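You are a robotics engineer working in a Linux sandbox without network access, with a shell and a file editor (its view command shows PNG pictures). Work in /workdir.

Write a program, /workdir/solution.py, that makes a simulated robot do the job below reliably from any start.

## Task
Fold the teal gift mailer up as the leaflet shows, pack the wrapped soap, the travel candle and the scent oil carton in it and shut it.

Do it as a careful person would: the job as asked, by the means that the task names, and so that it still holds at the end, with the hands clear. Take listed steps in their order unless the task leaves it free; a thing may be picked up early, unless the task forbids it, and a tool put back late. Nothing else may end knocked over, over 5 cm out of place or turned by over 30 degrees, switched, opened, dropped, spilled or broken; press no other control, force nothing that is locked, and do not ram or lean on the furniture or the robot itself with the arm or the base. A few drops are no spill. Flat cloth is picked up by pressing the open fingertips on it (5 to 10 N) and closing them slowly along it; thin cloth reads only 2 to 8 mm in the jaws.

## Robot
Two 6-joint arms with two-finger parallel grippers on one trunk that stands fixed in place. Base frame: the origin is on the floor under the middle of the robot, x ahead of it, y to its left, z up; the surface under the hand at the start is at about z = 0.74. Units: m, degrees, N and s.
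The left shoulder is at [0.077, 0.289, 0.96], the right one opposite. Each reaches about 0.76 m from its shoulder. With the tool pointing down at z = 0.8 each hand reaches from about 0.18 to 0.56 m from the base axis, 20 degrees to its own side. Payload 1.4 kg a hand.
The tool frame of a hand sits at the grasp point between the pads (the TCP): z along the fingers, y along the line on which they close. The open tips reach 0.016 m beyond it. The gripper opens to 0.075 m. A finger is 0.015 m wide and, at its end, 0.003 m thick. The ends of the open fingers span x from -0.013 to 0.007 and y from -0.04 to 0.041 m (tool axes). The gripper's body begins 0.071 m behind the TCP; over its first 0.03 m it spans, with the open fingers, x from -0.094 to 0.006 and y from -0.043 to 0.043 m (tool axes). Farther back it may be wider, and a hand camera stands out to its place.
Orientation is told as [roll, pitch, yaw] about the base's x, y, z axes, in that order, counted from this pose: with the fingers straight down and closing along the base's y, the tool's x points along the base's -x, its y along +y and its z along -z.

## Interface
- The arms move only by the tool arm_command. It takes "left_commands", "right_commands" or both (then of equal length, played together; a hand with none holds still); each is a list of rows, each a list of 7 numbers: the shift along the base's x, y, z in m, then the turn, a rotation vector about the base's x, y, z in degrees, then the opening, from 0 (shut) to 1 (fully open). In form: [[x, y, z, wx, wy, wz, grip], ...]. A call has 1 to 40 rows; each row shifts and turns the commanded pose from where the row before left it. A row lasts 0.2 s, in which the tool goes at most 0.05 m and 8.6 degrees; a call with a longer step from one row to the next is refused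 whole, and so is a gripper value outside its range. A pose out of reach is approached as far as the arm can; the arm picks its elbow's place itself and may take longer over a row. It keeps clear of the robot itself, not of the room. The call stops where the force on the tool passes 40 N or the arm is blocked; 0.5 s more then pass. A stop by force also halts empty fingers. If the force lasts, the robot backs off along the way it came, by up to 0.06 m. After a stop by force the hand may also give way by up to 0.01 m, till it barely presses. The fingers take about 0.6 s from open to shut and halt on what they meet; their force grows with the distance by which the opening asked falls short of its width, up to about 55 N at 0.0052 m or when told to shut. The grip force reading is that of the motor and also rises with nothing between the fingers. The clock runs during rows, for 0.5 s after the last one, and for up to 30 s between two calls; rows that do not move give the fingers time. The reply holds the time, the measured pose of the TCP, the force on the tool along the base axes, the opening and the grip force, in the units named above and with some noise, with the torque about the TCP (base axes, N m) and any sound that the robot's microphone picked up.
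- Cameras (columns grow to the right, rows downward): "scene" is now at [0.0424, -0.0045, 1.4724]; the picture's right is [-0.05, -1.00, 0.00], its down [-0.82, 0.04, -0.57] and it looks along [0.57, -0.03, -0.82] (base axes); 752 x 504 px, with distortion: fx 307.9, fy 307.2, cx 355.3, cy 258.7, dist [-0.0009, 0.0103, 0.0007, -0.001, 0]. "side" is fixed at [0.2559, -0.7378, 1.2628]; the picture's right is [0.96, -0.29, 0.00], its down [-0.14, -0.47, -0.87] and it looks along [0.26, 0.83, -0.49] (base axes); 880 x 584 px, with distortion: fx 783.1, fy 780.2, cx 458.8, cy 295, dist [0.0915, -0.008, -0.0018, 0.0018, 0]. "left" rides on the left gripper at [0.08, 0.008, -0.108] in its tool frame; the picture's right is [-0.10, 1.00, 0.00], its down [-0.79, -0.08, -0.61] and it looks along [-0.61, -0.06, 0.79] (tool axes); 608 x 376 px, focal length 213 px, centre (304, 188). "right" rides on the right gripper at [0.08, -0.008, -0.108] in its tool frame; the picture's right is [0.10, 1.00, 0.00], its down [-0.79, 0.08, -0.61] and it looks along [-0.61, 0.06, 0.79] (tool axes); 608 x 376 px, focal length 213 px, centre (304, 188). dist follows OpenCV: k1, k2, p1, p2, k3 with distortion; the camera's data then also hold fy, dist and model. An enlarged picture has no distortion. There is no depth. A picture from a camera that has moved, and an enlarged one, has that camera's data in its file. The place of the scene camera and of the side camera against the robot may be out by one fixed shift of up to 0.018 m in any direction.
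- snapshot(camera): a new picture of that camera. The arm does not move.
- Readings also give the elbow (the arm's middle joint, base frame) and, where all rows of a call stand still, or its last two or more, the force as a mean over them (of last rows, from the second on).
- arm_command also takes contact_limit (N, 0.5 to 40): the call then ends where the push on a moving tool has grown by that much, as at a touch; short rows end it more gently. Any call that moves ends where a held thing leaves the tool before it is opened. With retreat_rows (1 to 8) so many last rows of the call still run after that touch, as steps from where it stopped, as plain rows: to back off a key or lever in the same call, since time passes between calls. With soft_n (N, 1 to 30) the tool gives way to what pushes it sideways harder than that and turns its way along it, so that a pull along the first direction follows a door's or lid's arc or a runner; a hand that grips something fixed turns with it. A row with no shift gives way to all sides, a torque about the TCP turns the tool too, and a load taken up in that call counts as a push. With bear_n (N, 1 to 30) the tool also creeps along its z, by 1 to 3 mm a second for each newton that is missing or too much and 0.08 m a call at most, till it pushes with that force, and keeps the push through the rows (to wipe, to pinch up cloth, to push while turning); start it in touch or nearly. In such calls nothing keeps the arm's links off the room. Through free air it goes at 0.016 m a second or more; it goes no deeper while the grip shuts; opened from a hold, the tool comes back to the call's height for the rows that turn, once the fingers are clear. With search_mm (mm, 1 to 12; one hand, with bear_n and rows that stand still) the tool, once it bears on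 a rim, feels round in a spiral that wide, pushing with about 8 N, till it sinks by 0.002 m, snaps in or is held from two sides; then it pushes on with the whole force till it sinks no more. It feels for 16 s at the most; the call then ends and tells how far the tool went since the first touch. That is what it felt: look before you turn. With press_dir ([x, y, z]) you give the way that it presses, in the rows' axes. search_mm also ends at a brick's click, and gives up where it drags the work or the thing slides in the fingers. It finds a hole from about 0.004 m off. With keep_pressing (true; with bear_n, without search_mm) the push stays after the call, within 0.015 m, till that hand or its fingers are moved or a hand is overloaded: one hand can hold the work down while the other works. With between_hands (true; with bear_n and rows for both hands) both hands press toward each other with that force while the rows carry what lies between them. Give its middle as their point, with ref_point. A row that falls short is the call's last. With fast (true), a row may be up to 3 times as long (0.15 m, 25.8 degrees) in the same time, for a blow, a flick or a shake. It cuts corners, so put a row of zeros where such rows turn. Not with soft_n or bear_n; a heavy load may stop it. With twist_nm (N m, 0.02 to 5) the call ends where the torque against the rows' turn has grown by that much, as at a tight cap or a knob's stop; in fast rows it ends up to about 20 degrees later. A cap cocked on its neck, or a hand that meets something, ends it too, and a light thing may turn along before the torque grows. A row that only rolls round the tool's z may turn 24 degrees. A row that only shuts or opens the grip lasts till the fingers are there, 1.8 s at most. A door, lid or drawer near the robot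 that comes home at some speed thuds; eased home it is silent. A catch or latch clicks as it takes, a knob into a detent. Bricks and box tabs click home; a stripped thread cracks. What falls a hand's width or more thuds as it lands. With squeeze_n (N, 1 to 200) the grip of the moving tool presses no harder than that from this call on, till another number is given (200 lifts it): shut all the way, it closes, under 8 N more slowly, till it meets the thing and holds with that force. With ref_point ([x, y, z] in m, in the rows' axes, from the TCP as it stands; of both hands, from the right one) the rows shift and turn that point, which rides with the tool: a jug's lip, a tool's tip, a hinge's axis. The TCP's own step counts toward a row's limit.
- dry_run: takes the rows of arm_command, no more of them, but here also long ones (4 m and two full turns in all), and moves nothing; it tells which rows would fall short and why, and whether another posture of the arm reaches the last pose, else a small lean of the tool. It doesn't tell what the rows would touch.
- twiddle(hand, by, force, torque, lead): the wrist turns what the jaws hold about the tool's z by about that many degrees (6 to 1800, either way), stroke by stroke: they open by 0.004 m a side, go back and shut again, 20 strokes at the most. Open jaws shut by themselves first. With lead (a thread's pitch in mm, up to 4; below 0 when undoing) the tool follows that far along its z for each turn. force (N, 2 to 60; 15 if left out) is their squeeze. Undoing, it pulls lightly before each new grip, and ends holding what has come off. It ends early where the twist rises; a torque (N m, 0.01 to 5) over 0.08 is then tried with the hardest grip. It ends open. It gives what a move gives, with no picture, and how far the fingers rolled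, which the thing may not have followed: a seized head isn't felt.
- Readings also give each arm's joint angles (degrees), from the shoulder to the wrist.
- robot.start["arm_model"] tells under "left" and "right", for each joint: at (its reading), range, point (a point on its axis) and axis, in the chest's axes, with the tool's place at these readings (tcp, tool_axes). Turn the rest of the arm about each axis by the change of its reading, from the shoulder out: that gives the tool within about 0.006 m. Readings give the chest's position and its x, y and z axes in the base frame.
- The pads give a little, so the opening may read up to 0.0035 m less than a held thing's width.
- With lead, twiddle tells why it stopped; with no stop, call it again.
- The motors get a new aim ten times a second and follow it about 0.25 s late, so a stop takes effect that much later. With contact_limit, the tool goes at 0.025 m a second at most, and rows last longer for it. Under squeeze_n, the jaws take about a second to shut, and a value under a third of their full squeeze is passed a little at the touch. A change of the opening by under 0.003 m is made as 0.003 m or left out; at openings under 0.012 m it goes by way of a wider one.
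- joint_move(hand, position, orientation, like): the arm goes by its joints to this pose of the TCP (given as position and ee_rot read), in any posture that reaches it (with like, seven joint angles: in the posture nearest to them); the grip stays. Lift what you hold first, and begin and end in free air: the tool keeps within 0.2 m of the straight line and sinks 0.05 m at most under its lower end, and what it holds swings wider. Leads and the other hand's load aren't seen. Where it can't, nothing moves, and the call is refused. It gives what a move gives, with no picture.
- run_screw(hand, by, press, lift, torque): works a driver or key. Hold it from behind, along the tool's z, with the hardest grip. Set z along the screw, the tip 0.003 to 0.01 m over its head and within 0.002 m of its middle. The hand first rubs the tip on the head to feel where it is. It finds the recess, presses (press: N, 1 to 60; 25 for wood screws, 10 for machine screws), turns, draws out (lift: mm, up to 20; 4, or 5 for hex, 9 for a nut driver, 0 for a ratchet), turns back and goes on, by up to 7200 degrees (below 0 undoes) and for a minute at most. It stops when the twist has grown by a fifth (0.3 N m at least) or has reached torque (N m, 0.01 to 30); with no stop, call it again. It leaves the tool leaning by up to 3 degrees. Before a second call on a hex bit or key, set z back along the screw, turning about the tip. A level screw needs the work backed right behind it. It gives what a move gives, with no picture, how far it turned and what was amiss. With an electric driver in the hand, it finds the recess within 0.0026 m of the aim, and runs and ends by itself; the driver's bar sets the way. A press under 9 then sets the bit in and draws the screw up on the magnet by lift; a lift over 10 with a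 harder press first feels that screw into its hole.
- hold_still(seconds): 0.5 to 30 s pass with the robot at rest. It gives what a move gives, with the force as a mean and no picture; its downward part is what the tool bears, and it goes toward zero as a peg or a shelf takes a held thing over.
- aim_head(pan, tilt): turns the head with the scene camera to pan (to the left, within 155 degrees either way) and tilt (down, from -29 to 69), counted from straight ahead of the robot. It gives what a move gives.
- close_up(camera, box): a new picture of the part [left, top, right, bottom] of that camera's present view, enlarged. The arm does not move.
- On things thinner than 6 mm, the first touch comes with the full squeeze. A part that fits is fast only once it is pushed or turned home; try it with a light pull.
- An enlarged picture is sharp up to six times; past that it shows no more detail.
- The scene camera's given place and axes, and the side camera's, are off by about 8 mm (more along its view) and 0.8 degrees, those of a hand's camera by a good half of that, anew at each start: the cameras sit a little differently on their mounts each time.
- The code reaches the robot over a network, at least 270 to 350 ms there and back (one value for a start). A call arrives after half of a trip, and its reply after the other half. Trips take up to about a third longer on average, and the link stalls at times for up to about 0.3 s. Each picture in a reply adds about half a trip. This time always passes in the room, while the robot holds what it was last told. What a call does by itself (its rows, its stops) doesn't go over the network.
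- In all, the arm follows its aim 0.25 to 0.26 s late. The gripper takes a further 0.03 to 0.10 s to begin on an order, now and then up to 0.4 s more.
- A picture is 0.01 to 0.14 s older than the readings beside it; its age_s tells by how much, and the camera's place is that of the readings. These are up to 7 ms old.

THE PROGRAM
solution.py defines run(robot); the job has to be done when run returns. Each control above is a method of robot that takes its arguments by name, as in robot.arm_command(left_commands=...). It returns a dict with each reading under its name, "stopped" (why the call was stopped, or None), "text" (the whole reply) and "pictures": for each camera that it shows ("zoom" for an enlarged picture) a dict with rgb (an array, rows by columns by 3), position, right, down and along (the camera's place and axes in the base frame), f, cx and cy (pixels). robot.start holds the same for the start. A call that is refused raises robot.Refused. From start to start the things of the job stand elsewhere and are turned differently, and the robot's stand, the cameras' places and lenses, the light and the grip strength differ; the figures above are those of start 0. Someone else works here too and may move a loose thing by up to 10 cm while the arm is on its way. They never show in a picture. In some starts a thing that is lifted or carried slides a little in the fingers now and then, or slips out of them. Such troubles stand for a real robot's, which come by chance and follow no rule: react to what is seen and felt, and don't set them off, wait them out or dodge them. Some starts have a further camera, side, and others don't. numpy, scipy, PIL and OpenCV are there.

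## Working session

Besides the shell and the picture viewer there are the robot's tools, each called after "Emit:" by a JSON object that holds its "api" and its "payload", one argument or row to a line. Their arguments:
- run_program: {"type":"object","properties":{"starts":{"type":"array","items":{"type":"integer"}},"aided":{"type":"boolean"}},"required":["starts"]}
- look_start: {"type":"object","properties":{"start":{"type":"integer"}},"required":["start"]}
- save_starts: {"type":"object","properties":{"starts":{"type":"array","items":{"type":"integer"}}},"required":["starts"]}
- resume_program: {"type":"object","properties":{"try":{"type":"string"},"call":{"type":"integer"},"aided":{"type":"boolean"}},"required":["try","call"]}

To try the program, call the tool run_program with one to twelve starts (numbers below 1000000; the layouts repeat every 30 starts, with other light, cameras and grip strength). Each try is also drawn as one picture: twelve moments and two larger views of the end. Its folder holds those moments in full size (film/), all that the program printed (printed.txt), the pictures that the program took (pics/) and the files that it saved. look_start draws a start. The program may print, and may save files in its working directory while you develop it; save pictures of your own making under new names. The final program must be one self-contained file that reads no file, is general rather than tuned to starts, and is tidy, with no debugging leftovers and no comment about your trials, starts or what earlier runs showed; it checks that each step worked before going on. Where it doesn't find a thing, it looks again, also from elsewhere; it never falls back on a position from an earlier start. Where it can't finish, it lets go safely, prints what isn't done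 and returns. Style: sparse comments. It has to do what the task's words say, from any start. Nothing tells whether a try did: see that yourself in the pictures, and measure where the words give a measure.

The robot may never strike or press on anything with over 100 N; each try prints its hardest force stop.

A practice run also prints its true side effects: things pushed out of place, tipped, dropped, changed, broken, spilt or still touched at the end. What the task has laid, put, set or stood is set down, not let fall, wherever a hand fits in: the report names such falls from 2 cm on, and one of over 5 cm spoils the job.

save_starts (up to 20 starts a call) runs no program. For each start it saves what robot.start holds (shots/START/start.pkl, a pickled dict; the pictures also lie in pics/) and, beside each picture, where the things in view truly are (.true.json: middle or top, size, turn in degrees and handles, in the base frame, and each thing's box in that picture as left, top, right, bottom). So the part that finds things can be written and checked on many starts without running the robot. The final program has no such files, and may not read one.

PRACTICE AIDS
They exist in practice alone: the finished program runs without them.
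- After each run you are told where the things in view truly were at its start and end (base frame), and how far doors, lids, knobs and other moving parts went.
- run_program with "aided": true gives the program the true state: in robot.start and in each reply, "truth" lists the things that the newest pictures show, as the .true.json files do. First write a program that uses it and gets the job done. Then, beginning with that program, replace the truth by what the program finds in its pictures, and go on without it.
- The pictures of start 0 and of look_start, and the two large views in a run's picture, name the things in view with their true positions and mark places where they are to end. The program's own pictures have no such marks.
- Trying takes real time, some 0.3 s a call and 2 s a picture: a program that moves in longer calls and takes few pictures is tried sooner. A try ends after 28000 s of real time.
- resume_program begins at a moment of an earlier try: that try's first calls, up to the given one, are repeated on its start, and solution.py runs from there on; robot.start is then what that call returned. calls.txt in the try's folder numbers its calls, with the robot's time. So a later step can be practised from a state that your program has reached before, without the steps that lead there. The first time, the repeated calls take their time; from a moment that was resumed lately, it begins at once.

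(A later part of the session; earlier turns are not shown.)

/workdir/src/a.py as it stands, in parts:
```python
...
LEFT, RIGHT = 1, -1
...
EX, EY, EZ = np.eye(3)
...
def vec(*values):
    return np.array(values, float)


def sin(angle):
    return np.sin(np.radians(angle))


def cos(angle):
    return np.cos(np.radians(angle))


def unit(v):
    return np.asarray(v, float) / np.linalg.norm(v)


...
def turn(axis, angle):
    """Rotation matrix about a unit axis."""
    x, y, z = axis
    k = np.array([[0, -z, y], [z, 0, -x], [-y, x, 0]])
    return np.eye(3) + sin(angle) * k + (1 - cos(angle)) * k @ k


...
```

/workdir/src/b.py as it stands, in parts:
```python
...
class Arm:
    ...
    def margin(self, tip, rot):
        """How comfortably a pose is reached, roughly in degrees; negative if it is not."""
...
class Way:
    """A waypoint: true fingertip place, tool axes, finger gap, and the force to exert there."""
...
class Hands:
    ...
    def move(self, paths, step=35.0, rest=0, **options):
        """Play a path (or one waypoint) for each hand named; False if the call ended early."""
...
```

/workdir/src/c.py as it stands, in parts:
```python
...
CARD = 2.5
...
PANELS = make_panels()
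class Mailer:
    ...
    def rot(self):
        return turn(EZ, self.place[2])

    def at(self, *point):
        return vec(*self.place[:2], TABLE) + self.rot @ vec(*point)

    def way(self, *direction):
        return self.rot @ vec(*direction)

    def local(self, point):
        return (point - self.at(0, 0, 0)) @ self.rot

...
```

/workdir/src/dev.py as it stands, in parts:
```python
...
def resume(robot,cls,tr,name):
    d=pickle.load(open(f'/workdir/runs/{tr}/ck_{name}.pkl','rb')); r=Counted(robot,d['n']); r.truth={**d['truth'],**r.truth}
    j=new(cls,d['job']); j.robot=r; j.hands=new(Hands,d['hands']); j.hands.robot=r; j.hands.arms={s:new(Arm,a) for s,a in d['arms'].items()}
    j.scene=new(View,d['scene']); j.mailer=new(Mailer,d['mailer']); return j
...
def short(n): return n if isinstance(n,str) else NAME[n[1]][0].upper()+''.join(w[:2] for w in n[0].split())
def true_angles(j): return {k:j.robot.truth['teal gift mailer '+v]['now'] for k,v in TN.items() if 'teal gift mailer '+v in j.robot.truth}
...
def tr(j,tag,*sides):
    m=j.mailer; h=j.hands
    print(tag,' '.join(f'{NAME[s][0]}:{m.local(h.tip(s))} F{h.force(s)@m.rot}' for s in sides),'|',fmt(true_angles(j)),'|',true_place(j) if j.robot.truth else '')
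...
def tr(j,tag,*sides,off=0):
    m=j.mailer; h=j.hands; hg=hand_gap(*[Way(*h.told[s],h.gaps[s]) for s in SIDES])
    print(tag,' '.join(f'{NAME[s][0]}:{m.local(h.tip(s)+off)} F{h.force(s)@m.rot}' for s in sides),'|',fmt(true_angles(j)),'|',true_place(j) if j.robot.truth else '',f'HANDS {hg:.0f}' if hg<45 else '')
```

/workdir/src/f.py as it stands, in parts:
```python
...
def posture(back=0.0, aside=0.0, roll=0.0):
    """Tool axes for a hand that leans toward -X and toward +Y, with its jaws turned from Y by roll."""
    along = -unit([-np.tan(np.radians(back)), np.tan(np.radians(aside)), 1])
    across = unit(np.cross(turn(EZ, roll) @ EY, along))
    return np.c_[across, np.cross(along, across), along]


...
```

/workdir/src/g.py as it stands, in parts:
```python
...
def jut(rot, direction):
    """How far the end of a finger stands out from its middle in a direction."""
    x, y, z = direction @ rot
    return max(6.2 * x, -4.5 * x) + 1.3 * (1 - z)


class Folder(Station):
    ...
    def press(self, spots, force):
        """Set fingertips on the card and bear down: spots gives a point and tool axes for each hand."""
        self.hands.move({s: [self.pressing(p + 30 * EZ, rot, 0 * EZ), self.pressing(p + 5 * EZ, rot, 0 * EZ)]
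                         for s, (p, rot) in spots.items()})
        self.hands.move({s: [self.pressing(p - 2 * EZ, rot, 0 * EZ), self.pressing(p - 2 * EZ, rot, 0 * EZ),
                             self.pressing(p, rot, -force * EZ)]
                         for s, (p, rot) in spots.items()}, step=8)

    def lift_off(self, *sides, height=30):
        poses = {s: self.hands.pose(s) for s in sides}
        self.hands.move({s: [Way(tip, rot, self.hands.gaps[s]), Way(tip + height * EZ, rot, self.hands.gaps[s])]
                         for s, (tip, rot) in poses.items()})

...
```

```bash
cd /workdir; for r in 014_start18 015_start18; do echo == $r; sed -n '/^def run/,$p' runs/$r/solution.py; cut -c1-150 runs/$r/printed.txt | head -50; done
```

```text
== 014_start18
def run(robot):
    g=Rig2(robot); B=Box(robot.start['truth']); T=g.T
    RR=frame(B.d(sd(25),0,-cd(25)),x=B.d(0,-1,0))
    TT=lambda x,z,F=None: T('right',B.p(x,-30,z),RR,0,F=F)
    g.go(right=[TT(-125,20),TT(-125,-20),TT(-105,-20)],wait=1); g.sb('under',B,'right')
    for x,z,fx,fz in ((-101,-16,3,0),(-101,-8,3,3),(-100,-2,3.5,4),(-97,3,4,4.5),(-94,7,4,5),(-91,11,4,5)):
        g.go(right=TT(x,z,B.d(fx,0,fz)),wait=1,step=0.005); g.sb(z,B,'right')
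    g.zoom('side',B.p(-60,0,40),0.3); B=Box(g.r['truth'])
    arc=lambda a,r=42,f=5: TT(-54-r*cd(a)-3*sd(a),1+r*sd(a)-3*cd(a),B.d(f*sd(a),0,f*cd(a)))
    a0=30
    for top in (60,90,120,150):
        for a in range(a0,top+1,15):
            g.go(right=arc(a),wait=1,step=0.005); g.sb(a,B,'right')
        g.zoom('side',B.p(-60,0,40),0.3); B=Box(g.r['truth'])
        a0=max(30,top-75)
        for a in range(top,a0-1,-15):
            g.go(right=arc(a,f=0),wait=1); g.sb('rel',B,'right')
        g.keep(robot.hold_still(seconds=10)); print('10s',g.angles())
        a0+=15
    g.save()
under r:[-105.6  -27.9  -17.7] F[ 0.5 -0.1 -1.5] 
-16 r:[-101.2  -28.   -16. ] F[ 2.9 -0.2 -0.6] 
-8 r:[-100.4  -27.8   -8.5] F[ 2.6 -0.2  2.6] fw=7
-2 r:[-99.3 -27.9  -2.5] F[ 3.3 -0.   3.5] fw=13
3 r:[-96.8 -29.9   1.9] F[3.7 0.2 3.9] fw=16
7 r:[-94.  -30.1   8. ] F[4.1 0.3 3.6] fw=23
11 r:[-91.  -30.4  13.7] F[4.5 0.5 2.9] fw=30
30 r:[-91.9 -27.7  20.5] F[ 2.6 -0.1  2.8] fw=36
45 r:[-85.8 -27.8  28. ] F[ 3.4 -0.1  2.9] fw=45
60 r:[-74.4 -28.1  37. ] F[ 3.5 -0.1  1.9] fw=61
rel r:[-85.7 -28.2  30.2] F[ 1.1 -0.5  0.9] fw=49
rel r:[-91.  -28.1  24.7] F[ 0.7 -0.5  1.1] fw=41
rel r:[-94.6 -27.4  20.5] F[ 0.9 -0.4 -0.2] fw=35
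10s fw=35
45 r:[-78.5 -28.2  35.7] F[2.7 0.2 1.5] fw=56
60 r:[-70.6 -28.4  39.7] F[ 2.8 -0.2  1.8] fw=65
75 r:[-63.9 -28.4  42.6] F[ 3.9 -0.2  0.8] fw=73
90 r:[-55.9 -28.6  43.9] F[ 4.4 -0.5 -0.2] fw=84
rel r:[-67.  -29.4  40.6] F[ 1.9 -0.3 -0.7] fw=71
rel r:[-74.4 -29.5  37.5] F[ 1.4 -0.  -0. ] fw=62
rel r:[-81.5 -29.1  32.8] F[ 0.7 -0.1  0.5] fw=54
rel r:[-87.1 -28.9  28.3] F[ 0.5  0.  -0.1] fw=47
rel r:[-90.8 -28.5  22.9] F[ 0.4 -0.1 -0.8] fw=42
10s fw=42
45 r:[-72.1 -28.6  39.7] F[2.  0.7 1. ] fw=65
60 r:[-66.1 -28.7  43.5] F[2.7 0.3 1.2] fw=71
75 r:[-59.8 -28.9  45.7] F[ 3.3 -0.1  0.7] fw=79
90 r:[-51.7 -29.   46.7] F[ 4.2 -0.  -0.5] fw=90
105 r:[-42.3 -29.1  45.8] F[ 4.3 -0.  -2.1] fw=102
120 r:[-32.1 -28.9  42.2] F[ 3.8 -0.2 -2.8] fw=116
rel r:[-39.  -28.8  43.5] F[ 1.8  0.2 -2. ] fw=108
rel r:[-50.3 -28.8  41.8] F[ 1.4  0.3 -1. ] fw=93
rel r:[-60.9 -29.8  40.1] F[ 0.9  0.3 -0.1] fw=78
rel r:[-69.2 -29.5  38.2] F[0.4 0.3 0.3] fw=69
rel r:[-78. -30.  35.] F[ 0.3  0.3 -0. ] fw=60
rel r:[-85.5 -29.8  28. ] F[0.1 0.2 0. ] fw=60
10s fw=60
60 r:[-59.1 -26.5  49.6] F[1.6 0.1 0.5] fw=82
75 r:[-50.4 -25.7  55.3] F[ 2.7  0.1 -0.8] fw=92
90 r:[-33.9 -26.4  58.2] F[ 1.2 -0.1 -0.9] fw=60
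105 r:[-24.  -28.2  53.6] F[ 0.7 -0.1 -1.2] fw=60
120 r:[-19.3 -29.8  43.7] F[ 0.6 -0.2 -1.4] fw=60
135 r:[-17.1 -31.   31.4] F[ 0.8 -0.1 -1.5] fw=60
150 r:[-17.4 -32.8  16.4] F[ 0.7 -0.1 -1.4] fw=60
rel r:[-19.7 -30.8  21.6] F[-0.4 -0.   0.7] fw=60
rel r:[-25.8 -29.5  32.8] F[ 0.   0.1 -0. ] fw=60
rel r:[-35.2 -28.5  37.6] F[0.1 0.1 0.1] fw=60
rel r:[-44.8 -28.2  42.3] F[ 0.2  0.2 -0.1] fw=60
rel r:[-56.6 -29.9  42.6] F[ 0.3  0.4 -0.1] fw=60
rel r:[-68.3 -29.9  39.5] F[ 0.2  0.3 -0. ] fw=59
== 015_start18
def run(robot):
    g=Rig2(robot); B=Box(robot.start['truth']); T=g.T
    RR=frame(B.d(sd(25),sd(10),-cd(25)),x=B.d(0,-1,0))
    TT=lambda x,z,F=None: T('right',B.p(x,-40,z),RR,0,F=F)
    arc=lambda a,r=38,f=5: TT(-54-r*cd(a)-3*sd(a),1+r*sd(a)-3*cd(a),B.d(f*sd(a),0,f*cd(a)))
    g.go(right=[TT(-70,70),TT(-110,70),TT(-110,25)])
    a0=60
    for top,hold in ((135,0),(135,0),(135,20),(165,0),(195,0)):
        for a in range(a0,top+1,15):
            g.go(right=arc(a,f=1+4*min(1,(a-60)/60)),wait=1,step=0.005)
            if a>top-50: g.sb(a,B,'right')
        if hold: g.keep(robot.hold_still(seconds=hold)); print('held',g.angles())
        if top>150: g.zoom('side',B.p(-60,0,40),0.3); B=Box(g.r['truth'])
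        g.go(right=[arc(a,f=0) for a in range(top,44,-15)],wait=1,step=0.005); g.sb('rel',B,'right')
    g.keep(robot.hold_still(seconds=30)); print('30s',g.angles())
    g.keep(robot.hold_still(seconds=30)); print('30s',g.angles())
    g.zoom('side',B.p(-60,0,40),0.3)
    g.save()
90 r:[-53.6 -37.4  45.5] F[ 3.  -0.1 -1.6] fw=89
105 r:[-42.1 -37.8  44.7] F[ 3.1 -0.5 -1.6] fw=103
120 r:[-32.2 -37.9  41. ] F[ 3.7 -0.2 -3.2] fw=117
135 r:[-24.7 -37.9  35.6] F[ 3.  -0.3 -4.2] fw=129
rel r:[-82.2 -39.8  27.5] F[-0.1 -0.2 -0.2] fw=70
90 r:[-50.5 -37.7  45.8] F[ 2.3 -0.1 -0.9] fw=93
105 r:[-40.2 -37.8  44.8] F[ 2.9 -0.2 -1.7] fw=106
120 r:[-30.8 -39.1  40.2] F[ 3.3 -0.  -2.7] fw=119
135 r:[-24.1 -39.   35.2] F[ 2.9 -0.2 -4. ] fw=129
rel r:[-81.3 -38.6  29.2] F[ 0.2 -0.  -0.7] fw=73
90 r:[-50.1 -37.7  47. ] F[ 2.3 -0.2 -1.3] fw=93
105 r:[-39.2 -37.6  45.7] F[ 2.8 -0.1 -2. ] fw=106
120 r:[-30.2 -38.1  41.9] F[ 3.2 -0.1 -3.3] fw=119
135 r:[-23.  -38.2  37.1] F[ 2.9 -0.1 -4.7] fw=129
held fw=130
rel r:[-81.7 -37.9  29.7] F[ 0.4  0.  -1.2] fw=77
120 r:[-27.7 -37.7  43.6] F[ 2.8 -0.2 -3.4] fw=120
135 r:[-20.8 -37.9  37.8] F[ 2.6  0.  -4.7] fw=130
150 r:[-18.2 -37.9  34.3] F[ 3.5  0.4 -7.6] fw=136 lfe=-2 rfe=-2
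165 r:[-15.7 -37.7  30.3] F[  4.4   1.3 -11. ] fw=141 lfe=-12 rfe=-12
rel r:[-81.9 -38.1  29.7] F[ 0.7  0.2 -1.4] fw=82 lfe=-1 rfe=-1
150 r:[-16.9 -37.   35.5] F[ 3.4  0.4 -7.7] fw=136 lfe=-4 rfe=-4
165 r:[-14.6 -36.7  31.3] F[  4.2   1.1 -10.9] fw=141 lfe=-14 rfe=-14
180 r:[-12.8 -36.7  27.7] F[  4.5   1.8 -13.8] fw=145 lfe=-25 rfe=-25
195 r:[-11.5 -36.5  24.1] F[  4.3   2.4 -15.9] fw=149 lfe=-39 rfe=-39
rel r:[-81.2 -37.4  29.6] F[ 0.4  0.  -1.1] fw=90 lfe=-31 rfe=-31
30s fw=90 lfe=-31 rfe=-31
30s fw=90 lfe=-31 rfe=-31
```

```bash
cd /workdir; cat > /tmp/edge.py <<'E'
def edge_try(j,s,name,P,nang,lean,tilt,yaw,gap,F,top=35,step=3,base_roll=0):
    h=j.hands; m=j.mailer
    # nang: heading of outward normal in mailer frame
    n=vec(cos(nang),sin(nang),0); t=np.cross(EZ,n)
    up=unit(EZ+np.tan(np.radians(lean))*n+np.tan(np.radians(tilt))*t)
    jaw=turn(EZ,yaw)@n
    x=unit(np.cross(jaw,-up))
    if x@(turn(EZ,base_roll)@-EX)<0: x=-x
    R=m.rot@np.c_[x,np.cross(-up,x),-up]
    low=np.sign(-R[2,1])*R[:,1]*(gap/2+1)*(gap>0)
    pn=PANELS[name]; E=vec(*P,CARD/2); rad=E-pn.crease
    off=low-jut(R,-EZ)*EZ+jut(R,-m.rot@n)*(m.rot@-n)
    def W(d,z,f,a=0):
        T=turn(pn.axis,a); p=pn.crease+T@rad-CARD/2*EZ+d*n+z*EZ
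        return Way(m.at(*p)-off,R,gap,m.rot@(T@vec(*f)))
    print('---',short(name),P,nang,'lean',lean,tilt,yaw,'gap',gap,'F',F,'margin',round(h.arms[s].margin(W(0,0,(0,0,0)).tip,R)))
    o=off-m.way(*P,0)
    h.move({s:[W(3,30,(0,0,0)),W(3,5,(0,0,0))]},rest=2); e=(m.local(h.tip(s)+o))@n-3
    h.move({s:W(3-e,-1,(0,0,0))},step=3,rest=1); tr(j,'land',s,off=o)
    if not h.move({s:W(0,0,-F*n-2*EZ)},step=3,rest=1): return
    tr(j,'push',s,off=o)
    h.move({s:W(0,1,-F*n)},step=step,rest=1); tr(j,'unload',s,off=o)
    for a in (5,10,20,top):
        h.move({s:W(0,1,-F*n+EZ*min(1,a/12),a)},step=step); tr(j,f'a{a}',s,off=o)
        if a>=10 and true_angles(j).get(name,0)<0.5: break
    tip=h.tip(s); h.move({s:[Way(tip+m.rot@n*25+10*EZ,R,gap),Way(tip+m.rot@n*25+40*EZ,R,gap)]}); tr(j,'off',s,off=o)
    return true_angles(j).get(name,0)>4
E
cat /tmp/edge.py - <<'E' | sh mk.sh
def run(robot):
    j=resume(robot,Folder,'019_start0','held'); h=j.hands; m=j.mailer
    j.lift_off(RIGHT); j.press({RIGHT:(m.at(25,-45,CARD),m.rot@posture(5,-40,90))},24); tr(j,'hold',RIGHT)
    for v in ((30,-10,8,30,2),(10,-10,8,0,2),(45,-10,8,30,2),(20,-10,8,0,3)):
        if edge_try(j,LEFT,('front ear',LEFT),(-80,140.2),90,*v): break
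    for v in ((30,10,-8,30,2),(10,10,-8,0,2),(45,10,-8,30,2),(20,10,-8,0,3)):
        if edge_try(j,LEFT,('wing',LEFT),(175,128.3),90,*v): break
    for v in ((30,10,-8,30,2),(10,10,-8,0,2),(45,10,-8,30,2),(20,10,-8,0,3)):
        if edge_try(j,LEFT,('inner',LEFT),(0,208.8),90,*v): break
E
```

```text
built
```

Emit:
{"api": "resume_program", "payload": {
  "try": "019_start0",
  "call": 40,
  "aided": true
}}

```text
start 0: the program ran to its end; ended at 241 s after 89 calls; force stops 0; side effects: gift mailer is still touched; picture: runs/024_start0/film.png
truly, at the start (base frame, m): teal gift mailer middle [0.413, 0.13, 0.741], turned -81.0 degrees; wrapped soap middle [0.474, -0.154, 0.759], turned 101.0 degrees; teal gift mailer inside top [0.417, 0.131, 0.743], turned -81.0 degrees; travel candle middle [0.385, -0.163, 0.761], turned 98.0 degrees; scent oil carton middle [0.302, -0.182, 0.761], turned 93.0 degrees; teal gift mailer front wall middle [0.332, 0.117, 0.741], turned to 0.0 degrees (shut 90.0, open 0.0); teal gift mailer left front ear middle [0.316, 0.23, 0.741], turned to -0.0 degrees (shut 90.0, open 0.0); teal gift mailer right front ear middle [0.351, 0.005, 0.741], turned to -0.0 degrees (shut 90.0, open 0.0); teal gift mailer left outer wall middle [0.394, 0.249, 0.741], turned to -0.0 degrees (shut 90.0, open 0.0); teal gift mailer right outer wall middle [0.431, 0.01, 0.741], turned to -0.0 degrees (shut 90.0, open 0.0); teal gift mailer left wall top middle [0.389, 0.28, 0.741], turned to 0.0 degrees (shut 90.0, open 0.0); gift goods board middle [0.385, -0.167, 0.744], turned 98.0 degrees; teal gift mailer back wall middle [0.493, 0.143, 0.741], turned to -0.0 degrees (shut 90.0, open 0.0); teal gift mailer right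 wall top middle [0.436, -0.02, 0.741], turned to 0.0 degrees (shut 90.0, open 0.0); teal gift mailer left inner wall middle [0.385, 0.31, 0.741], turned to 0.0 degrees (shut 90.0, open 0.0); teal gift mailer left back ear middle [0.474, 0.254, 0.741], turned to 0.0 degrees (shut 90.0, open 0.0)
truly, at the end (base frame, m): teal gift mailer middle [0.399, 0.167, 0.741], turned -84.0 degrees; wrapped soap middle [0.474, -0.154, 0.759], turned 101.0 degrees; teal gift mailer inside top [0.403, 0.168, 0.743], turned -84.0 degrees; travel candle middle [0.385, -0.163, 0.761], turned 98.0 degrees; scent oil carton middle [0.302, -0.182, 0.761], turned 93.0 degrees; teal gift mailer right outer wall middle [0.411, 0.047, 0.742], turned to 0.0 degrees (shut 90.0, open 0.0); teal gift mailer left inner wall middle [0.38, 0.349, 0.742], turned to -0.0 degrees (shut 90.0, open 0.0); teal gift mailer right back ear middle [0.49, 0.063, 0.742], turned to 0.0 degrees (shut 90.0, open 0.0); teal gift mailer back wall middle [0.48, 0.176, 0.741], turned to 0.0 degrees (shut 90.0, open 0.0); teal gift mailer right wall top middle [0.414, 0.016, 0.742], turned to -0.1 degrees (shut 90.0, open 0.0); teal gift mailer left wall top middle [0.383, 0.318, 0.742], turned to 0.0 degrees (shut 90.0, open 0.0); teal gift mailer right front ear middle [0.331, 0.046, 0.741], turned to 0.0 degrees (shut 90.0, open 0.0); teal gift mailer front wall middle [0.318, 0.159, 0.742], turned to 0.0 degrees (shut 90.0, open 0.0); teal gift mailer left outer wall middle [0.386, 0.288, 0.742], turned to 0.3 degrees (shut 90.0, open 0.0); teal gift mailer right inner wall middle [0.418, -0.014, 0.742], turned to 0.0 degrees (shut 90.0, open 0.0); teal gift mailer left front ear middle [0.307, 0.272, 0.742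], turned to 0.1 degrees (shut 90.0, open 0.0)
truly, parts that move: teal gift mailer front wall turns from 90 (shut) to 0 (open) degrees: 0 at the start, 0 to 0 on the way, 0 at the end; teal gift mailer left front ear turns from 90 (shut) to 0 (open) degrees: -0 at the start, -0 to 1.3 on the way, 0.1 at the end; teal gift mailer right front ear turns from 90 (shut) to 0 (open) degrees: -0 at the start, -0 to -0 on the way, 0 at the end; teal gift mailer left outer wall turns from 90 (shut) to 0 (open) degrees: -0 at the start, -0 to 0.3 on the way, 0.3 at the end; teal gift mailer right outer wall turns from 90 (shut) to 0 (open) degrees: -0 at the start, -0 to -0 on the way, 0 at the end; teal gift mailer left wall top turns from 90 (shut) to 0 (open) degrees: 0 at the start, 0 to 0.1 on the way, 0 at the end; teal gift mailer back wall turns from 90 (shut) to 0 (open) degrees: -0 at the start, -0 to -0 on the way, 0 at the end; teal gift mailer right wall top turns from 90 (shut) to 0 (open) degrees: 0 at the start, -0.1 to 0 on the way, -0.1 at the end
] 
unload l:[-2.2 -2.1  3.1] F[-0.1 -1.7 -0.3] |  | [399. 167.   6.] 
a5 l:[-2.7 -2.6  3.4] F[-0.3 -1.3  0.6] |  | [399. 167.   6.] 
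a10 l:[ -4.6 -10.6  10.4] F[-0.2  0.1  0.8] |  | [399. 167.   6.] 
off l:[-6.6 11.7 48.1] F[-0.1  0.8  0.8] |  | [399. 167.   6.] 
--- Lwi (175, 128.3) 90 lean 20 10 -8 gap 0 F 3 margin 37
land l:[-0.5  3.5  1.3] F[ 0.  -0.1 -0.9] |  | [399. 167.   6.] 
push l:[-1.7 -1.3  1.1] F[-0.  -2.7 -2.5] |  | [399. 167.   6.] 
unload l:[-1.6 -2.1  2.5] F[ 0.  -2.6 -0.5] |  | [399. 167.   6.] 
a5 l:[ -3.6 -14.6   6.2] F[ 0.2 -0.8  0.7] |  | [399. 167.   6.] 
a10 l:[ -4.3 -17.7   9.1] F[-0.3 -0.1  1.2] |  | [399. 167.   6.] 
off l:[-6.1  4.3 46.9] F[-0.   0.6  0.8] |  | [399. 167.   6.] 
--- Lin (0, 208.8) 90 lean 30 10 -8 gap 30 F 2 margin 30
land l:[0.6 3.4 1.5] F[ 0.2 -0.8 -1.6] |  | [399. 167.   6.] 
push l:[-0.6 -1.4  1.5] F[ 0.  -1.9 -2.9] |  | [399. 167.   6.] 
unload l:[-1.4 -1.8  1.9] F[ 0.  -1.7 -0.6] |  | [399. 167.   6.] 
a5 l:[-5.4 -7.4  8.1] F[ 0.3 -0.8 -0.8] |  | [399. 167.   6.] 
a10 l:[-4.7 -9.  13.1] F[ 0.2 -0.6 -0.2] |  | [399. 167.   6.] 
off l:[-6.7 14.6 53.3] F[-0.2  0.2  0. ] |  | [399. 167.   6.] 
--- Lin (0, 208.8) 90 lean 10 10 -8 gap 0 F 2 margin 31
land l:[-1.   3.1  1.6] F[ 0.2 -0.2 -2.2] |  | [399. 167.   6.] 
push l:[-2.2 -0.3  0. ] F[ 0.1 -1.9 -2.3] |  | [399. 167.   6.] 
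unload l:[-2.5 -0.5  0.9] F[ 0.1 -1.8 -0.2] |  | [399. 167.   6.] 
a5 l:[-4.6 -7.9  5.4] F[-0.  -0.4  0.5] |  | [399. 167.   6.] 
a10 l:[-5.  -8.6 10.7] F[ 0.1 -0.5  0.1] |  | [399. 167.   6.] 
off l:[-6.1 16.7 50.9] F[ 0.1  0.  -0.4] |  | [399. 167.   6.] 
--- Lin (0, 208.8) 90 lean 45 10 -8 gap 30 F 2 margin 30
land l:[-1.6  3.5  2.1] F[ 0.6 -1.5 -1.7] |  | [399. 167.   6.] 
push l:[-1.4  1.5  2.2] F[ 0.3 -3.1 -3.3] |  | [399. 167.   6.] 
unload l:[-4.4 -2.5  4. ] F[ 0.3 -2.2 -1.4] |  | [399. 167.   6.] 
a5 l:[-6.6 -4.8  6.9] F[ 0.5 -1.3 -0.2] |  | [399. 167.   6.] 
a10 l:[-6.  -7.  14.6] F[ 0.5 -1.4 -0.6] |  | [399. 167.   6.] 
off l:[-9.4 20.  53.8] F[ 0.4 -1.  -1.1] |  | [399. 167.   6.] 
--- Lin (0, 208.8) 90 lean 20 10 -8 gap 0 F 3 margin 31
land l:[-0.   3.5  2. ] F[ 0.1 -0.7 -2.4] |  | [399. 167.   6.] 
push l:[-2.9 -1.2  0.9] F[ 0.1 -2.9 -3. ] |  | [399. 167.   6.] 
unload l:[-2.8 -1.4  1.3] F[-0.  -2.8 -0.5] |  | [399. 167.   6.] 
a5 l:[ -6.3 -11.3   6.2] F[ 0.1 -0.8  0.6] |  | [399. 167.   6.] 
a10 l:[ -8.4 -13.2  11.7] F[ 0.3 -0.8  0.1] |  | [399. 167.   6.] 
off l:[-11.8  11.   51.5] F[ 0.   0.1 -0.2] |  | [399. 167.   6.]
```

```bash
cd /workdir; head -24 runs/024_start0/printed.txt | cut -c1-110; for r in 011_start18 012_start18 013_start18 016_start0; do echo == $r; sed -n '/^def run/,$p' runs/$r/solution.py | head -30; cut -c1-110 runs/$r/printed.txt | head -28; done
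```

```text
hold r:[ 18.1 -53.4   0.1] F[  0.1   0.9 -24. ] |  | [398. 167.   6.] 
--- Lfrea (-80, 140.2) 90 lean 30 -10 8 gap 30 F 2 margin 20
land l:[-2.1  3.   1.1] F[-0.1 -0.6 -0.9] |  | [398. 167.   6.] 
push l:[-0.8  0.1  1.2] F[-0.2 -2.4 -2.8] |  | [398. 167.   6.] 
unload l:[-1.3 -2.   2.3] F[-0.2 -1.5 -0.3] |  | [398. 167.   6.] 
a5 l:[-3.4 -4.7  5.9] F[ 0.2 -0.2  1.4] |  | [398. 167.   6.] 
a10 l:[-4.2 -6.4 12.2] F[ 0.2 -0.3  0.9] |  | [398. 167.   6.] 
off l:[-6.  17.5 51.2] F[0.2 0.7 0.9] |  | [398. 167.   6.] 
--- Lfrea (-80, 140.2) 90 lean 10 -10 8 gap 0 F 2 margin 21
land l:[0.7 2.7 1. ] F[-0.3  0.  -1.6] |  | [398. 167.   6.] 
push l:[1.1 0.6 0.4] F[-0.3 -2.  -2.8] |  | [398. 167.   6.] 
unload l:[-0.5 -1.3  1.9] F[-0.1 -1.7 -0.5] |  | [398. 167.   6.] 
a5 l:[-1.3 -4.6  5.7] F[ 0.  -0.7  0.6] |  | [398. 167.   6.] 
a10 l:[-3.2 -6.6 10.9] F[ 0.3 -0.6  0.6] |  | [398. 167.   6.] 
off l:[-5.3 17.7 50.4] F[0.3 0.4 0.7] |  | [398. 167.   6.] 
--- Lfrea (-80, 140.2) 90 lean 45 -10 8 gap 30 F 2 margin 18
land l:[-2.1  3.1  1.6] F[ 0.  -0.9 -0.8] |  | [398. 167.   6.] 
push l:[-1.6  1.2  1.5] F[ 0.1 -3.2 -3.1] |  | [398. 167.   6.] 
unload l:[-1.6 -1.8  2.5] F[ 0.1 -1.6 -0.3] |  | [398. 167.   6.] 
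a5 l:[-3.4 -2.4  7.7] F[ 0.2 -1.8 -0.5] | Lfrea=1 | [398. 167.   6.] 
a10 l:[-3.2 -5.5 13.6] F[ 0.1 -0.8  0.2] | Lfrea=1 | [398. 167.   6.] 
a20 l:[-3.  -8.5 22.5] F[ 0.2 -0.6 -0.1] | Lfrea=1 | [398. 167.   6.] 
a35 l:[ -2.4 -12.9  31.8] F[ 0.1 -0.9 -0.4] | Lfrea=1 | [398. 167.   6.] 
off l:[-4.1 11.  72.1] F[0.3 0.4 0.1] | Lfrea=1 | [398. 167.   6.] 
== 011_start18
def run(robot):
    g=Rig2(robot); B=Box(robot.start['truth']); T=g.T
    RL=frame(B.d(0,-sd(25),-cd(25)),y=B.d(0,1,0))
    RR=frame(B.d(sd(45),0,-cd(45)),x=B.d(0,-1,0))
    g.go(left=T('left',B.p(35,20,120),RL),right=T('right',B.p(-200,-160,150),RR))
    hold(g,B,'left',35,20,RL,8); P=g.tipat('left')
    g.go(left=T('left',P+[-0.07,0,0],RL,F=[-2,0,-8]),step=0.01,wait=1); g.sb('dragged',B,'left')
    g.go(left=T('left',g.tipat('left'),RL,F=[0,0,-20]),step=0.01,wait=1)
    g.zoom('side',B.p(-60,0,40),0.45); B=Box(g.r['truth']); print(B.c); g.sb('l',B,'left')
    TT=lambda x,z,F=None: T('right',B.p(x,-50,z),RR,0,F=F)
    g.go(right=[TT(-140,20),TT(-140,-20),TT(-100,-20)],wait=1); g.sb('under',B,'right')
    for z in (-10,-5,0,5,10,15):
        g.go(right=TT(-100,z),wait=1,step=0.005); g.sb(z,B,'right')
    g.zoom('side',B.p(-60,0,40),0.3)
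    g.go(right=TT(-100,-20),wait=2); g.sb('rel',B,'right'); 
    g.go(right=TT(-100,10),wait=1)
    arc=lambda a,r=42: TT(-54-r*cd(a)-3*sd(a),4+r*sd(a)-3*cd(a))
    a0=20
    for top in (50,80,110,140,170):
        for a in range(a0,top+1,15):
            g.go(right=arc(a),wait=1,step=0.005); g.sb(a,B,'right')
        g.zoom('side',B.p(-60,0,40),0.3)
        a0=max(20,top-60)
        g.go(right=[arc(a) for a in range(top,a0-1,-15)],wait=2); g.sb('rel',B,'right')
        g.keep(robot.hold_still(seconds=10)); print('10s',g.angles())
        a0+=15
    g.save()
dragged l:[-21.4  26.1   1.9] F[-3.5 -0.5 -7.9] 
[0.422 0.104 0.74 ]
l l:[25.6 28.9 -0.3] F[ -0.1  -0.2 -19.2] 
  ! ["right hand out of reach, approached as far as the arm can: row 6 (row 6: the arm would meet the robot's 
under r:[-144.9  -66.7   41.7] F[ 31.4   2.5 -26.8] 
-10 r:[-145.1  -67.6   47.7] F[ 30.7   2.6 -26. ] 
-5 r:[-145.3  -67.2   53.5] F[ 31.    2.8 -26.2] 
0 r:[-144.9  -67.5   58.6] F[ 30.8   2.9 -26. ] 
5 r:[-144.8  -67.    62.6] F[ 30.6   2.9 -25.8] 
10 r:[-144.9  -67.    67.6] F[ 30.7   3.1 -25.8] 
15 r:[-145.   -66.8   73. ] F[ 30.9   3.3 -25.9] 
rel r:[-144.6  -65.4   42.7] F[ 31.5   2.6 -26.9] 
20 r:[-140.   -67.4   73.6] F[ 30.9   3.1 -25.7] 
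35 r:[-134.7  -66.2   84.6] F[ 30.6   3.2 -25.3] 
50 r:[-128.3  -65.9   92.7] F[ 30.5   3.2 -24.9] 
rel r:[-137.1  -64.4   79.2] F[ 31.    3.5 -25.9] 
10s 
35 r:[-135.6  -65.6   83.7] F[ 30.9   3.3 -25.5] 
50 r:[-127.7  -65.9   93.1] F[ 30.3   3.3 -24.8] 
65 r:[-119.9  -65.7   99.7] F[ 30.4   3.2 -24.6] 
80 r:[-109.7  -67.   104. ] F[ 29.8   3.1 -23.9] 
rel r:[-138.2  -65.1   78. ] F[ 31.1   3.3 -25.9] 
10s 
35 r:[-135.8  -65.8   84.1] F[ 30.9   3.2 -25.5] 
50 r:[-128.7  -65.9   92.9] F[ 30.6   3.3 -25. ] 
65 r:[-119.4  -66.5   99.7] F[ 30.    3.1 -24.3] 
80 r:[-109.4  -67.1  103.7] F[ 29.6   3.  -23.7] 
95 r:[-98.7 -66.  107.6] F[ 29.6   2.9 -23.5] 
== 012_start18
def run(robot):
    g=Rig2(robot); B=Box(robot.start['truth']); T=g.T
    RL=frame(B.d(0,-sd(25),-cd(25)),y=B.d(0,1,0))
    RR=frame(B.d(sd(25),0,-cd(25)),x=B.d(0,-1,0))
    g.go(left=T('left',B.p(35,20,120),RL),right=T('right',B.p(-200,-160,150),RR))
    hold(g,B,'left',35,20,RL,8); P=g.tipat('left')
    g.go(left=T('left',P+[-0.065,0,0],RL,F=[-3.5,0,-8]),step=0.01,wait=1); g.sb('dragged',B,'left')
    g.go(left=T('left',g.tipat('left'),RL,F=[0,0,-20]),step=0.01,wait=1)
    g.zoom('side',B.p(-60,0,40),0.45); B=Box(g.r['truth']); print(B.c); g.sb('l',B,'left')
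    TT=lambda x,z,F=None: T('right',B.p(x,-50,z),RR,0,F=F)
    g.go(right=[TT(-125,20),TT(-125,-20),TT(-105,-20)],wait=1); g.sb('under',B,'right')
    for z in (-20,-16,-12,-8,-4,0,4):
        g.go(right=TT(-95+z*0.1,z,B.d(0,0,1)),wait=1,step=0.005); g.sb(z,B,'right')
    g.zoom('side',B.p(-60,0,40),0.3)
    arc=lambda a,r=42: TT(-54-r*cd(a)-3*sd(a),4+r*sd(a)-3*cd(a))
    a0=20
    for top in (50,80,110,140,170):
        for a in range(a0,top+1,15):
            g.go(right=arc(a),wait=1,step=0.005); g.sb(a,B,'right')
        g.zoom('side',B.p(-60,0,40),0.3)
        a0=max(20,top-60)
        g.go(right=[arc(a) for a in range(top,a0-1,-15)],wait=2); g.sb('rel',B,'right')
        g.keep(robot.hold_still(seconds=10)); print('10s',g.angles())
        a0+=15
    g.save()
dragged l:[-28.1  25.2   1.8] F[-3.9 -0.8 -8.7] 
[0.415 0.104 0.74 ]
l l:[25.5 27.8 -0.4] F[ -0.2  -0.1 -19.2] 
under r:[-105.5  -49.   -17.9] F[ 0.7  0.1 -1. ] 
-20 r:[-102.9  -50.   -17.6] F[ 2.   0.  -1.2] 
-16 r:[-103.   -50.   -17.2] F[ 1.5 -0.   0.1] 
-12 r:[-102.6  -49.8  -15.8] F[ 1.1 -0.   0.9] fw=1
-8 r:[-102.9  -49.9  -13.7] F[ 1.  -0.1  1.6] fw=3
-4 r:[-102.8  -50.   -10.6] F[ 0.9 -0.1  1.8] fw=5
0 r:[-103.1  -50.5   -7.8] F[ 0.9 -0.   2.3] fw=6
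4 r:[-103.4  -50.8   -5.1] F[ 0.8 -0.1  2.8] fw=7
20 r:[-105.7  -51.5    4.4] F[ 1.1 -0.2  2.3] fw=7
35 r:[-97.  -53.8  17.9] F[0.6 0.3 1.4] 
50 r:[-85.8 -50.   30.5] F[ 0.1 -0.1  1. ] 
rel r:[-92.5 -47.9  19. ] F[ 0.3 -0.  -0.6] 
10s 
35 r:[-91.6 -50.4  21.7] F[-0.2  0.   0.9] 
50 r:[-84.3 -50.4  30.7] F[-0.2  0.1  0.8] 
65 r:[-75.1 -50.2  38.1] F[-0.2  0.1  0.4] 
80 r:[-64.4 -49.6  45.2] F[ 0.1 -0.  -0.3] 
rel r:[-93.  -48.3  19. ] F[ 0.3 -0.  -0.7] 
10s 
35 r:[-91.8 -51.2  21.7] F[-0.3  0.   1. ] 
50 r:[-84.1 -51.2  30.7] F[-0.4  0.1  1. ] 
65 r:[-75.1 -51.   38.7] F[-0.2  0.1  0.4] 
80 r:[-64.1 -50.1  45.7] F[-0.  -0.  -0.3] 
95 r:[-53.8 -49.5  48.5] F[ 0.3 -0.1 -0.9] 
110 r:[-42.  -48.9  47.5] F[ 0.3 -0.  -1. ] 
== 013_start18
def run(robot):
    g=Rig2(robot); B=Box(robot.start['truth']); T=g.T
    RR=frame(B.d(sd(25),0,-cd(25)),x=B.d(0,-1,0))
    TT=lambda x,z,F=None: T('right',B.p(x,-50,z),RR,0,F=F)
    g.go(right=[TT(-125,20),TT(-125,-20),TT(-105,-20)],wait=1); g.sb('under',B,'right')
    for z in (-16,-10,-4,2,6):
        g.go(right=TT(-101+max(0,z)*1.5,z,B.d(3,0,2.5 if z>-12 else 0)),wait=1,step=0.005); g.sb(z,B,'right')
    g.zoom('side',B.p(-60,0,40),0.3)
    arc=lambda a,r=42,f=3: TT(-54-r*cd(a)-3*sd(a),4+r*sd(a)-3*cd(a),B.d(f*sd(a),0,f*cd(a)))
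    a0=20
    for top in (50,80,110,140):
        for a in range(a0,top+1,15):
            g.go(right=arc(a),wait=1,step=0.005); g.sb(a,B,'right')
        g.zoom('side',B.p(-60,0,40),0.3)
        a0=max(20,top-75)
        for a in range(top,a0-1,-15):
            g.go(right=arc(a,f=0),wait=1); g.sb('rel',B,'right')
        g.keep(robot.hold_still(seconds=10)); print('10s',g.angles())
        a0+=15
    g.save()
under r:[-105.8  -48.6  -18.3] F[ 0.8  0.2 -1.5] 
-16 r:[-101.5  -48.1  -15.9] F[ 3.3  0.  -1. ] fw=0
-10 r:[-100.8  -47.8   -9.6] F[ 2.9 -0.2  1.8] fw=6
-4 r:[-100.5  -47.8   -6. ] F[ 2.3 -0.3  2.8] fw=10
2 r:[-99.2 -49.2  -3.1] F[ 2.2 -0.4  3.8] fw=13
6 r:[-96.8 -51.4  -0.3] F[ 2.9 -0.2  3.6] fw=14
Traceback (most recent call last):
  File "solution.py", line 131, in run
    g.zoom('side',B.p(-60,0,40),0.3)
    ~~~~~~^^^^^^^^^^^^^^^^^^^^^^^^^^
  File "solution.py", line 54, in zoom
    c=s.robot.start['pictures'][cam]; d=np.asarray(P)-c['position']; z=d@c['along']
      ~~~~~~~~~~~~~~~~~~~~~~~~~^^^^^
KeyError: 'side'
== 016_start0
def run(robot):
    g=Rig2(robot); B=Box(robot.start['truth']); T=g.T; g.angles=lambda: ang(g)
    RR=frame(B.d(sd(15),sd(35),-cd(35)),x=B.d(-1,-1,0))
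    g.go(left=T('left',B.p(0,240,120),DOWN),right=T('right',B.p(0,-10,120),RR))
    hold(g,B,'right',0,-10,RR,18); g.sb('hold',B,'right')
    for gr,lean,pitch,yaw,push in ((0,12,10,-8,2),(0.4,8,10,-8,2),(0.4,25,10,-8,2),(0.4,45,10,-8,2),(0,25,0,0,2),(0.4,8,10,-8,4)):
        R=B.R@rv([0,0,-yaw])@rv([-lean,0,0])@rv([0,-pitch,0])@DOWN
        off=(0,0.0375*gr)
        TT=lambda y,z,F=None: T('left',B.p(0,y,z),R,gr,F=F,off=off)
        g.go(left=TT(225,20))
        g.go(left=TT(225,2,[0,0,-3]),step=0.01,wait=1); g.sb((gr,lean),B,'left',off=off)
        z0=B.loc(g.tipat('left',off))[2]
        g.go(left=TT(208,z0,B.d(0,-push,-2)),step=0.005,wait=1); g.sb('push',B,'left',off=off)
        g.keep(robot.close_up(camera='left',box=[204,100,404,224]))
        y0=B.loc(g.tipat('left',off))[1]
        g.go(left=[TT(y0,z0,B.d(0,-push,0)),TT(y0,z0+10,B.d(0,-push,1))],wait=1,step=0.005); g.sb('up',B,'left',off=off)
        g.keep(robot.close_up(camera='left',box=[204,100,404,224]))
        g.go(left=TT(y0+15,z0+10),wait=1,step=0.005); print('off',ang(g))
    g.save()
hold r:[-10.  -17.5   1.9] F[  0.1   0.1 -17.7] 
(0, 12) l:[ -3.9 225.4   2.8] F[ 0.7 -0.4 -4.3] 
push l:[ -2.7 212.5   3.7] F[ 0.6 -3.3 -3.6] 
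up l:[ -2.3 212.7  11.5] F[-0.  -2.   1.9] liw=0.9 low=2.8 lwt=1.2
off liw=0.9 low=0.5 lwt=1.2
(0.4, 8) l:[ -3.1 225.6   2.5] F[ 0.5 -0.2 -4. ] liw=0.8 lwt=0.7
push l:[ -3.3 209.3   3. ] F[ 0.6 -2.3 -3.1] liw=0.2
up l:[ -3.2 209.   11. ] F[ 0.1 -1.9  1.9] liw=0.8 low=2.9 lwt=1.1
off liw=0.8 low=0.5 lwt=1.1
(0.4, 25) l:[ -3.1 227.7   3.5] F[ 0.8 -1.2 -5.2] liw=0.8 low=0.5 lwt=1.1
push l:[ -1.4 212.2   4.2] F[ 0.7 -3.4 -3.6] liw=0.8 low=0.2 lwt=1.0
up l:[ -1.1 212.   12.9] F[ 0.2 -2.   1.3] liw=1.3 low=3.5 lwt=1.7
off liw=1.3 low=0.3 lwt=1.2
(0.4, 45) l:[ -0.8 227.6   2.9] F[ 0.8 -1.2 -3.5] liw=1.3 low=0.3 lwt=1.2
push l:[ -0.8 210.1   4. ] F[ 0.4 -3.3 -3.2] liw=1.3 low=2.7 lwt=1.3
up l:[ -4.2 205.1  13.9] F[ 0.  -0.8  0.7] liw=3.0 low=7.3 lwt=3.6
off liw=1.0 low=0.2 lwt=1.0
(0, 25) l:[  0.4 228.7  -0.4] F[-0.3 -0.5 -2.1] liw=1.0 low=0.2 lwt=1.0
push l:[  0.8 212.8  -0. ] F[-0.3 -3.1 -3.4] liw=1.0 low=0.4 lwt=1.0
up l:[  0.6 212.6   9.1] F[-0.2 -1.8  1.3] liw=1.6 low=4.0 lwt=1.9
off liw=1.3 low=0.2 lwt=1.1
(0.4, 8) l:[ -5.  225.8   2.6] F[ 0.4 -0.3 -4. ] liw=0.7 lwt=0.6
push l:[ -4.4 208.    3.2] F[ 0.4 -4.  -2.9] liw=0.5 lwt=0.5
up l:[ -4.1 207.5  11.9] F[ 0.1 -3.9  1.4] liw=1.2 low=3.1 lwt=1.6
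off liw=1.2 low=0.4 lwt=1.2
```

```bash
cd /workdir; cat /tmp/edge.py - <<'E' | sh mk.sh
def run(robot):
    j=resume(robot,Folder,'019_start0','held'); h=j.hands; m=j.mailer
    j.lift_off(RIGHT); j.press({RIGHT:(m.at(25,-45,CARD),m.rot@posture(5,-40,90))},24); tr(j,'hold',RIGHT)
    for v in ((15,-20,-20,0,3),(15,-15,-35,30,4),(5,-15,-45,0,4)):
        if edge_try(j,LEFT,'front',(-108.7,60),180,*v,step=5,base_roll=-90): break
    for v in ((25,15,20,30,2.5),(10,15,20,0,2.5),(45,15,20,30,2.5)):
        if edge_try(j,LEFT,('front ear',LEFT),(-80,140.2),90,*v,step=5): break
    for v in ((25,15,20,30,2.5),(10,15,20,0,2.5),(45,15,20,30,2.5)):
        if edge_try(j,LEFT,('wing',LEFT),(175,128.3),90,*v,step=5): break
E
```

```text
built
```

Emit:
{"api": "resume_program", "payload": {
  "try": "019_start0",
  "call": 40,
  "aided": true
}}

```text
start 0: the program ran to its end; ended at 199 s after 60 calls; force stops 0; side effects: gift mailer is still touched; picture: runs/025_start0/film.png
truly, at the start (base frame, m): teal gift mailer middle [0.413, 0.13, 0.741], turned -81.0 degrees; wrapped soap middle [0.474, -0.154, 0.759], turned 101.0 degrees; teal gift mailer inside top [0.417, 0.131, 0.743], turned -81.0 degrees; travel candle middle [0.385, -0.163, 0.761], turned 98.0 degrees; scent oil carton middle [0.302, -0.182, 0.761], turned 93.0 degrees; teal gift mailer front wall middle [0.332, 0.117, 0.741], turned to 0.0 degrees (shut 90.0, open 0.0); teal gift mailer left front ear middle [0.316, 0.23, 0.741], turned to -0.0 degrees (shut 90.0, open 0.0); teal gift mailer right front ear middle [0.351, 0.005, 0.741], turned to -0.0 degrees (shut 90.0, open 0.0); teal gift mailer left outer wall middle [0.394, 0.249, 0.741], turned to -0.0 degrees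 (shut 90.0, open 0.0); teal gift mailer right outer wall middle [0.431, 0.01, 0.741], turned to -0.0 degrees (shut 90.0, open 0.0); teal gift mailer left wall top middle [0.389, 0.28, 0.741], turned to 0.0 degrees (shut 90.0, open 0.0); gift goods board middle [0.385, -0.167, 0.744], turned 98.0 degrees; teal gift mailer back wall middle [0.493, 0.143, 0.741], turned to -0.0 degrees (shut 90.0, open 0.0); teal gift mailer right wall top middle [0.436, -0.02, 0.741], turned to 0.0 degrees (shut 90.0, open 0.0); teal gift mailer left inner wall middle [0.385, 0.31, 0.741], turned to 0.0 degrees (shut 90.0, open 0.0); teal gift mailer left back ear middle [0.474, 0.254, 0.741], turned to 0.0 degrees (shut 90.0, open 0.0)
truly, at the end (base frame, m): teal gift mailer middle [0.399, 0.166, 0.741], turned -84.0 degrees; wrapped soap middle [0.474, -0.154, 0.759], turned 101.0 degrees; teal gift mailer inside top [0.403, 0.166, 0.743], turned -84.0 degrees; travel candle middle [0.385, -0.163, 0.761], turned 98.0 degrees; scent oil carton middle [0.302, -0.182, 0.761], turned 93.0 degrees; teal gift mailer right outer wall middle [0.412, 0.046, 0.742], turned to 0.0 degrees (shut 90.0, open 0.0); teal gift mailer left lid wing middle [0.549, 0.285, 0.742], turned to -0.0 degrees (shut 90.0, open 0.0); teal gift mailer right back ear middle [0.491, 0.062, 0.742], turned to 0.0 degrees (shut 90.0, open 0.0); teal gift mailer back wall middle [0.48, 0.175, 0.742], turned to 0.0 degrees (shut 90.0, open 0.0); teal gift mailer right wall top middle [0.415, 0.015, 0.742], turned to -0.1 degrees (shut 90.0, open 0.0); teal gift mailer left back ear middle [0.466, 0.288, 0.742], turned to 0.0 degrees (shut 90.0, open 0.0); teal gift mailer right front ear middle [0.331, 0.044, 0.742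], turned to 0.0 degrees (shut 90.0, open 0.0); teal gift mailer front wall middle [0.318, 0.157, 0.742], turned to 0.0 degrees (shut 90.0, open 0.0); teal gift mailer right inner wall middle [0.419, -0.015, 0.742], turned to 0.0 degrees (shut 90.0, open 0.0); teal gift mailer right lid wing middle [0.571, 0.083, 0.742], turned to 0.0 degrees (shut 90.0, open 0.0); teal gift mailer lid middle [0.559, 0.184, 0.742], turned to -0.0 degrees (shut 90.0, open 0.0)
truly, parts that move: teal gift mailer front wall turns from 90 (shut) to 0 (open) degrees: 0 at the start, 0 to 1.1 on the way, 0 at the end; teal gift mailer left front ear turns from 90 (shut) to 0 (open) degrees: -0 at the start, -0.1 to -0 on the way, -0 at the end; teal gift mailer right front ear turns from 90 (shut) to 0 (open) degrees: -0 at the start, -0 to -0 on the way, 0 at the end; teal gift mailer left outer wall turns from 90 (shut) to 0 (open) degrees: -0 at the start, -0 to -0 on the way, 0 at the end; teal gift mailer right outer wall turns from 90 (shut) to 0 (open) degrees: -0 at the start, -0 to -0 on the way, 0 at the end; teal gift mailer left wall top turns from 90 (shut) to 0 (open) degrees: 0 at the start, 0 to 0.1 on the way, 0.1 at the end; teal gift mailer back wall turns from 90 (shut) to 0 (open) degrees: -0 at the start, -0 to -0 on the way, 0 at the end; teal gift mailer right wall top turns from 90 (shut) to 0 (open) degrees: 0 at the start, -0.1 to 0 on the way, -0.1 at the end
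dy; short by 0.003 m and 3.0 degrees)"]
--- Lfrea (-80, 140.2) 90 lean 45 15 20 gap 30 F 2.5 margin -2
land l:[-2.7  0.5  1.3] F[-0.8  4.5  2.6] |  | [398. 166.   6.] 
push l:[-2.9 -1.4  1.2] F[ 0.9 -3.7 -4.3] |  | [398. 166.   6.] 
  ! 76 arm_command None ["left hand out of reach, approached as far as the arm can: row 1 (row 1: the arm would meet the robot's body; short by 0.003 m and 1.0 degrees)"]
unload l:[-2.9 -1.4  1.2] F[0. 0. 0.] |  | [398. 166.   6.] 
  ! 77 arm_command None ["left hand out of reach, approached as far as the arm can: row 1 (row 1: the arm would meet the robot's body; short by 0.004 m and 0.0 degrees)"]
a5 l:[-2.9 -1.4  1.2] F[0. 0. 0.] |  | [398. 166.   6.] 
  ! 78 arm_command None ["left hand out of reach, approached as far as the arm can: row 2 (row 2: the arm would meet the robot's body; short by 0.004 m and 0.0 degrees)"]
a10 l:[-3.1 -2.2  1.7] F[0. 0. 0.] |  | [398. 166.   6.] 
  ! 79 arm_command None ["left hand out of reach, approached as far as the arm can: row 1 (row 1: the arm would meet the robot's body; short by 0.028 m and 2.0 degrees)"]
off l:[-3.2 -2.2  1.7] F[0. 0. 0.] |  | [398. 166.   6.] 
--- Lwi (175, 128.3) 90 lean 25 15 20 gap 30 F 2.5 margin 44
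land l:[-3.3  1.3  3.2] F[ 0.6  0.3 -1.1] |  | [399. 166.   6.] 
push l:[-3.6 -1.4  2.4] F[ 0.8 -2.6 -3.2] |  | [399. 166.   6.] 
unload l:[-2.8 -3.3  4.5] F[ 0.9 -2.4 -1.1] |  | [399. 166.   6.] 
a5 l:[ -5.3 -15.    7.2] F[ 0.6 -0.   0.3] |  | [399. 166.   6.] 
a10 l:[ -6.2 -17.4  10.7] F[0.4 0.4 0.8] |  | [399. 166.   6.] 
off l:[-12.2   1.7  48.4] F[0.3 1.1 1. ] |  | [399. 166.   6.] 
--- Lwi (175, 128.3) 90 lean 10 15 20 gap 0 F 2.5 margin 49
land l:[-1.5  1.4  3.7] F[ 0.7  0.5 -1.5] |  | [399. 166.   6.] 
push l:[-1.9 -3.5  3.2] F[ 0.9 -2.2 -3.5] |  | [399. 166.   6.] 
unload l:[ -3.2 -16.9   5.5] F[ 0.8 -0.1 -1.2] |  | [399. 166.   6.] 
a5 l:[ -5.1 -18.2   5.5] F[0.3 0.4 0.5] |  | [399. 166.   6.] 
a10 l:[ -5.3 -18.7   9.2] F[0.5 0.4 0.6] |  | [399. 166.   6.] 
off l:[-9.6  0.6 45.8] F[0.1 0.9 1.2] |  | [399. 166.   6.] 
--- Lwi (175, 128.3) 90 lean 45 15 20 gap 30 F 2.5 margin 30
land l:[-1.8  1.8  2.7] F[ 0.4  0.8 -0.2] |  | [399. 166.   6.] 
push l:[-2.5 -1.9  1.9] F[ 0.7 -2.5 -2.5] |  | [399. 166.   6.] 
unload l:[-2.6 -2.   3.1] F[ 0.9 -2.5 -0.6] |  | [399. 166.   6.] 
a5 l:[ -4.5 -12.7   7.2] F[0.4 0.2 0.6] |  | [399. 166.   6.] 
a10 l:[ -7.  -16.1  11.6] F[0.8 0.7 0.5] |  | [399. 166.   6.] 
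off l:[-11.3   2.9  50.5] F[0.1 1.5 0.5] |  | [399. 166.   6.]
```

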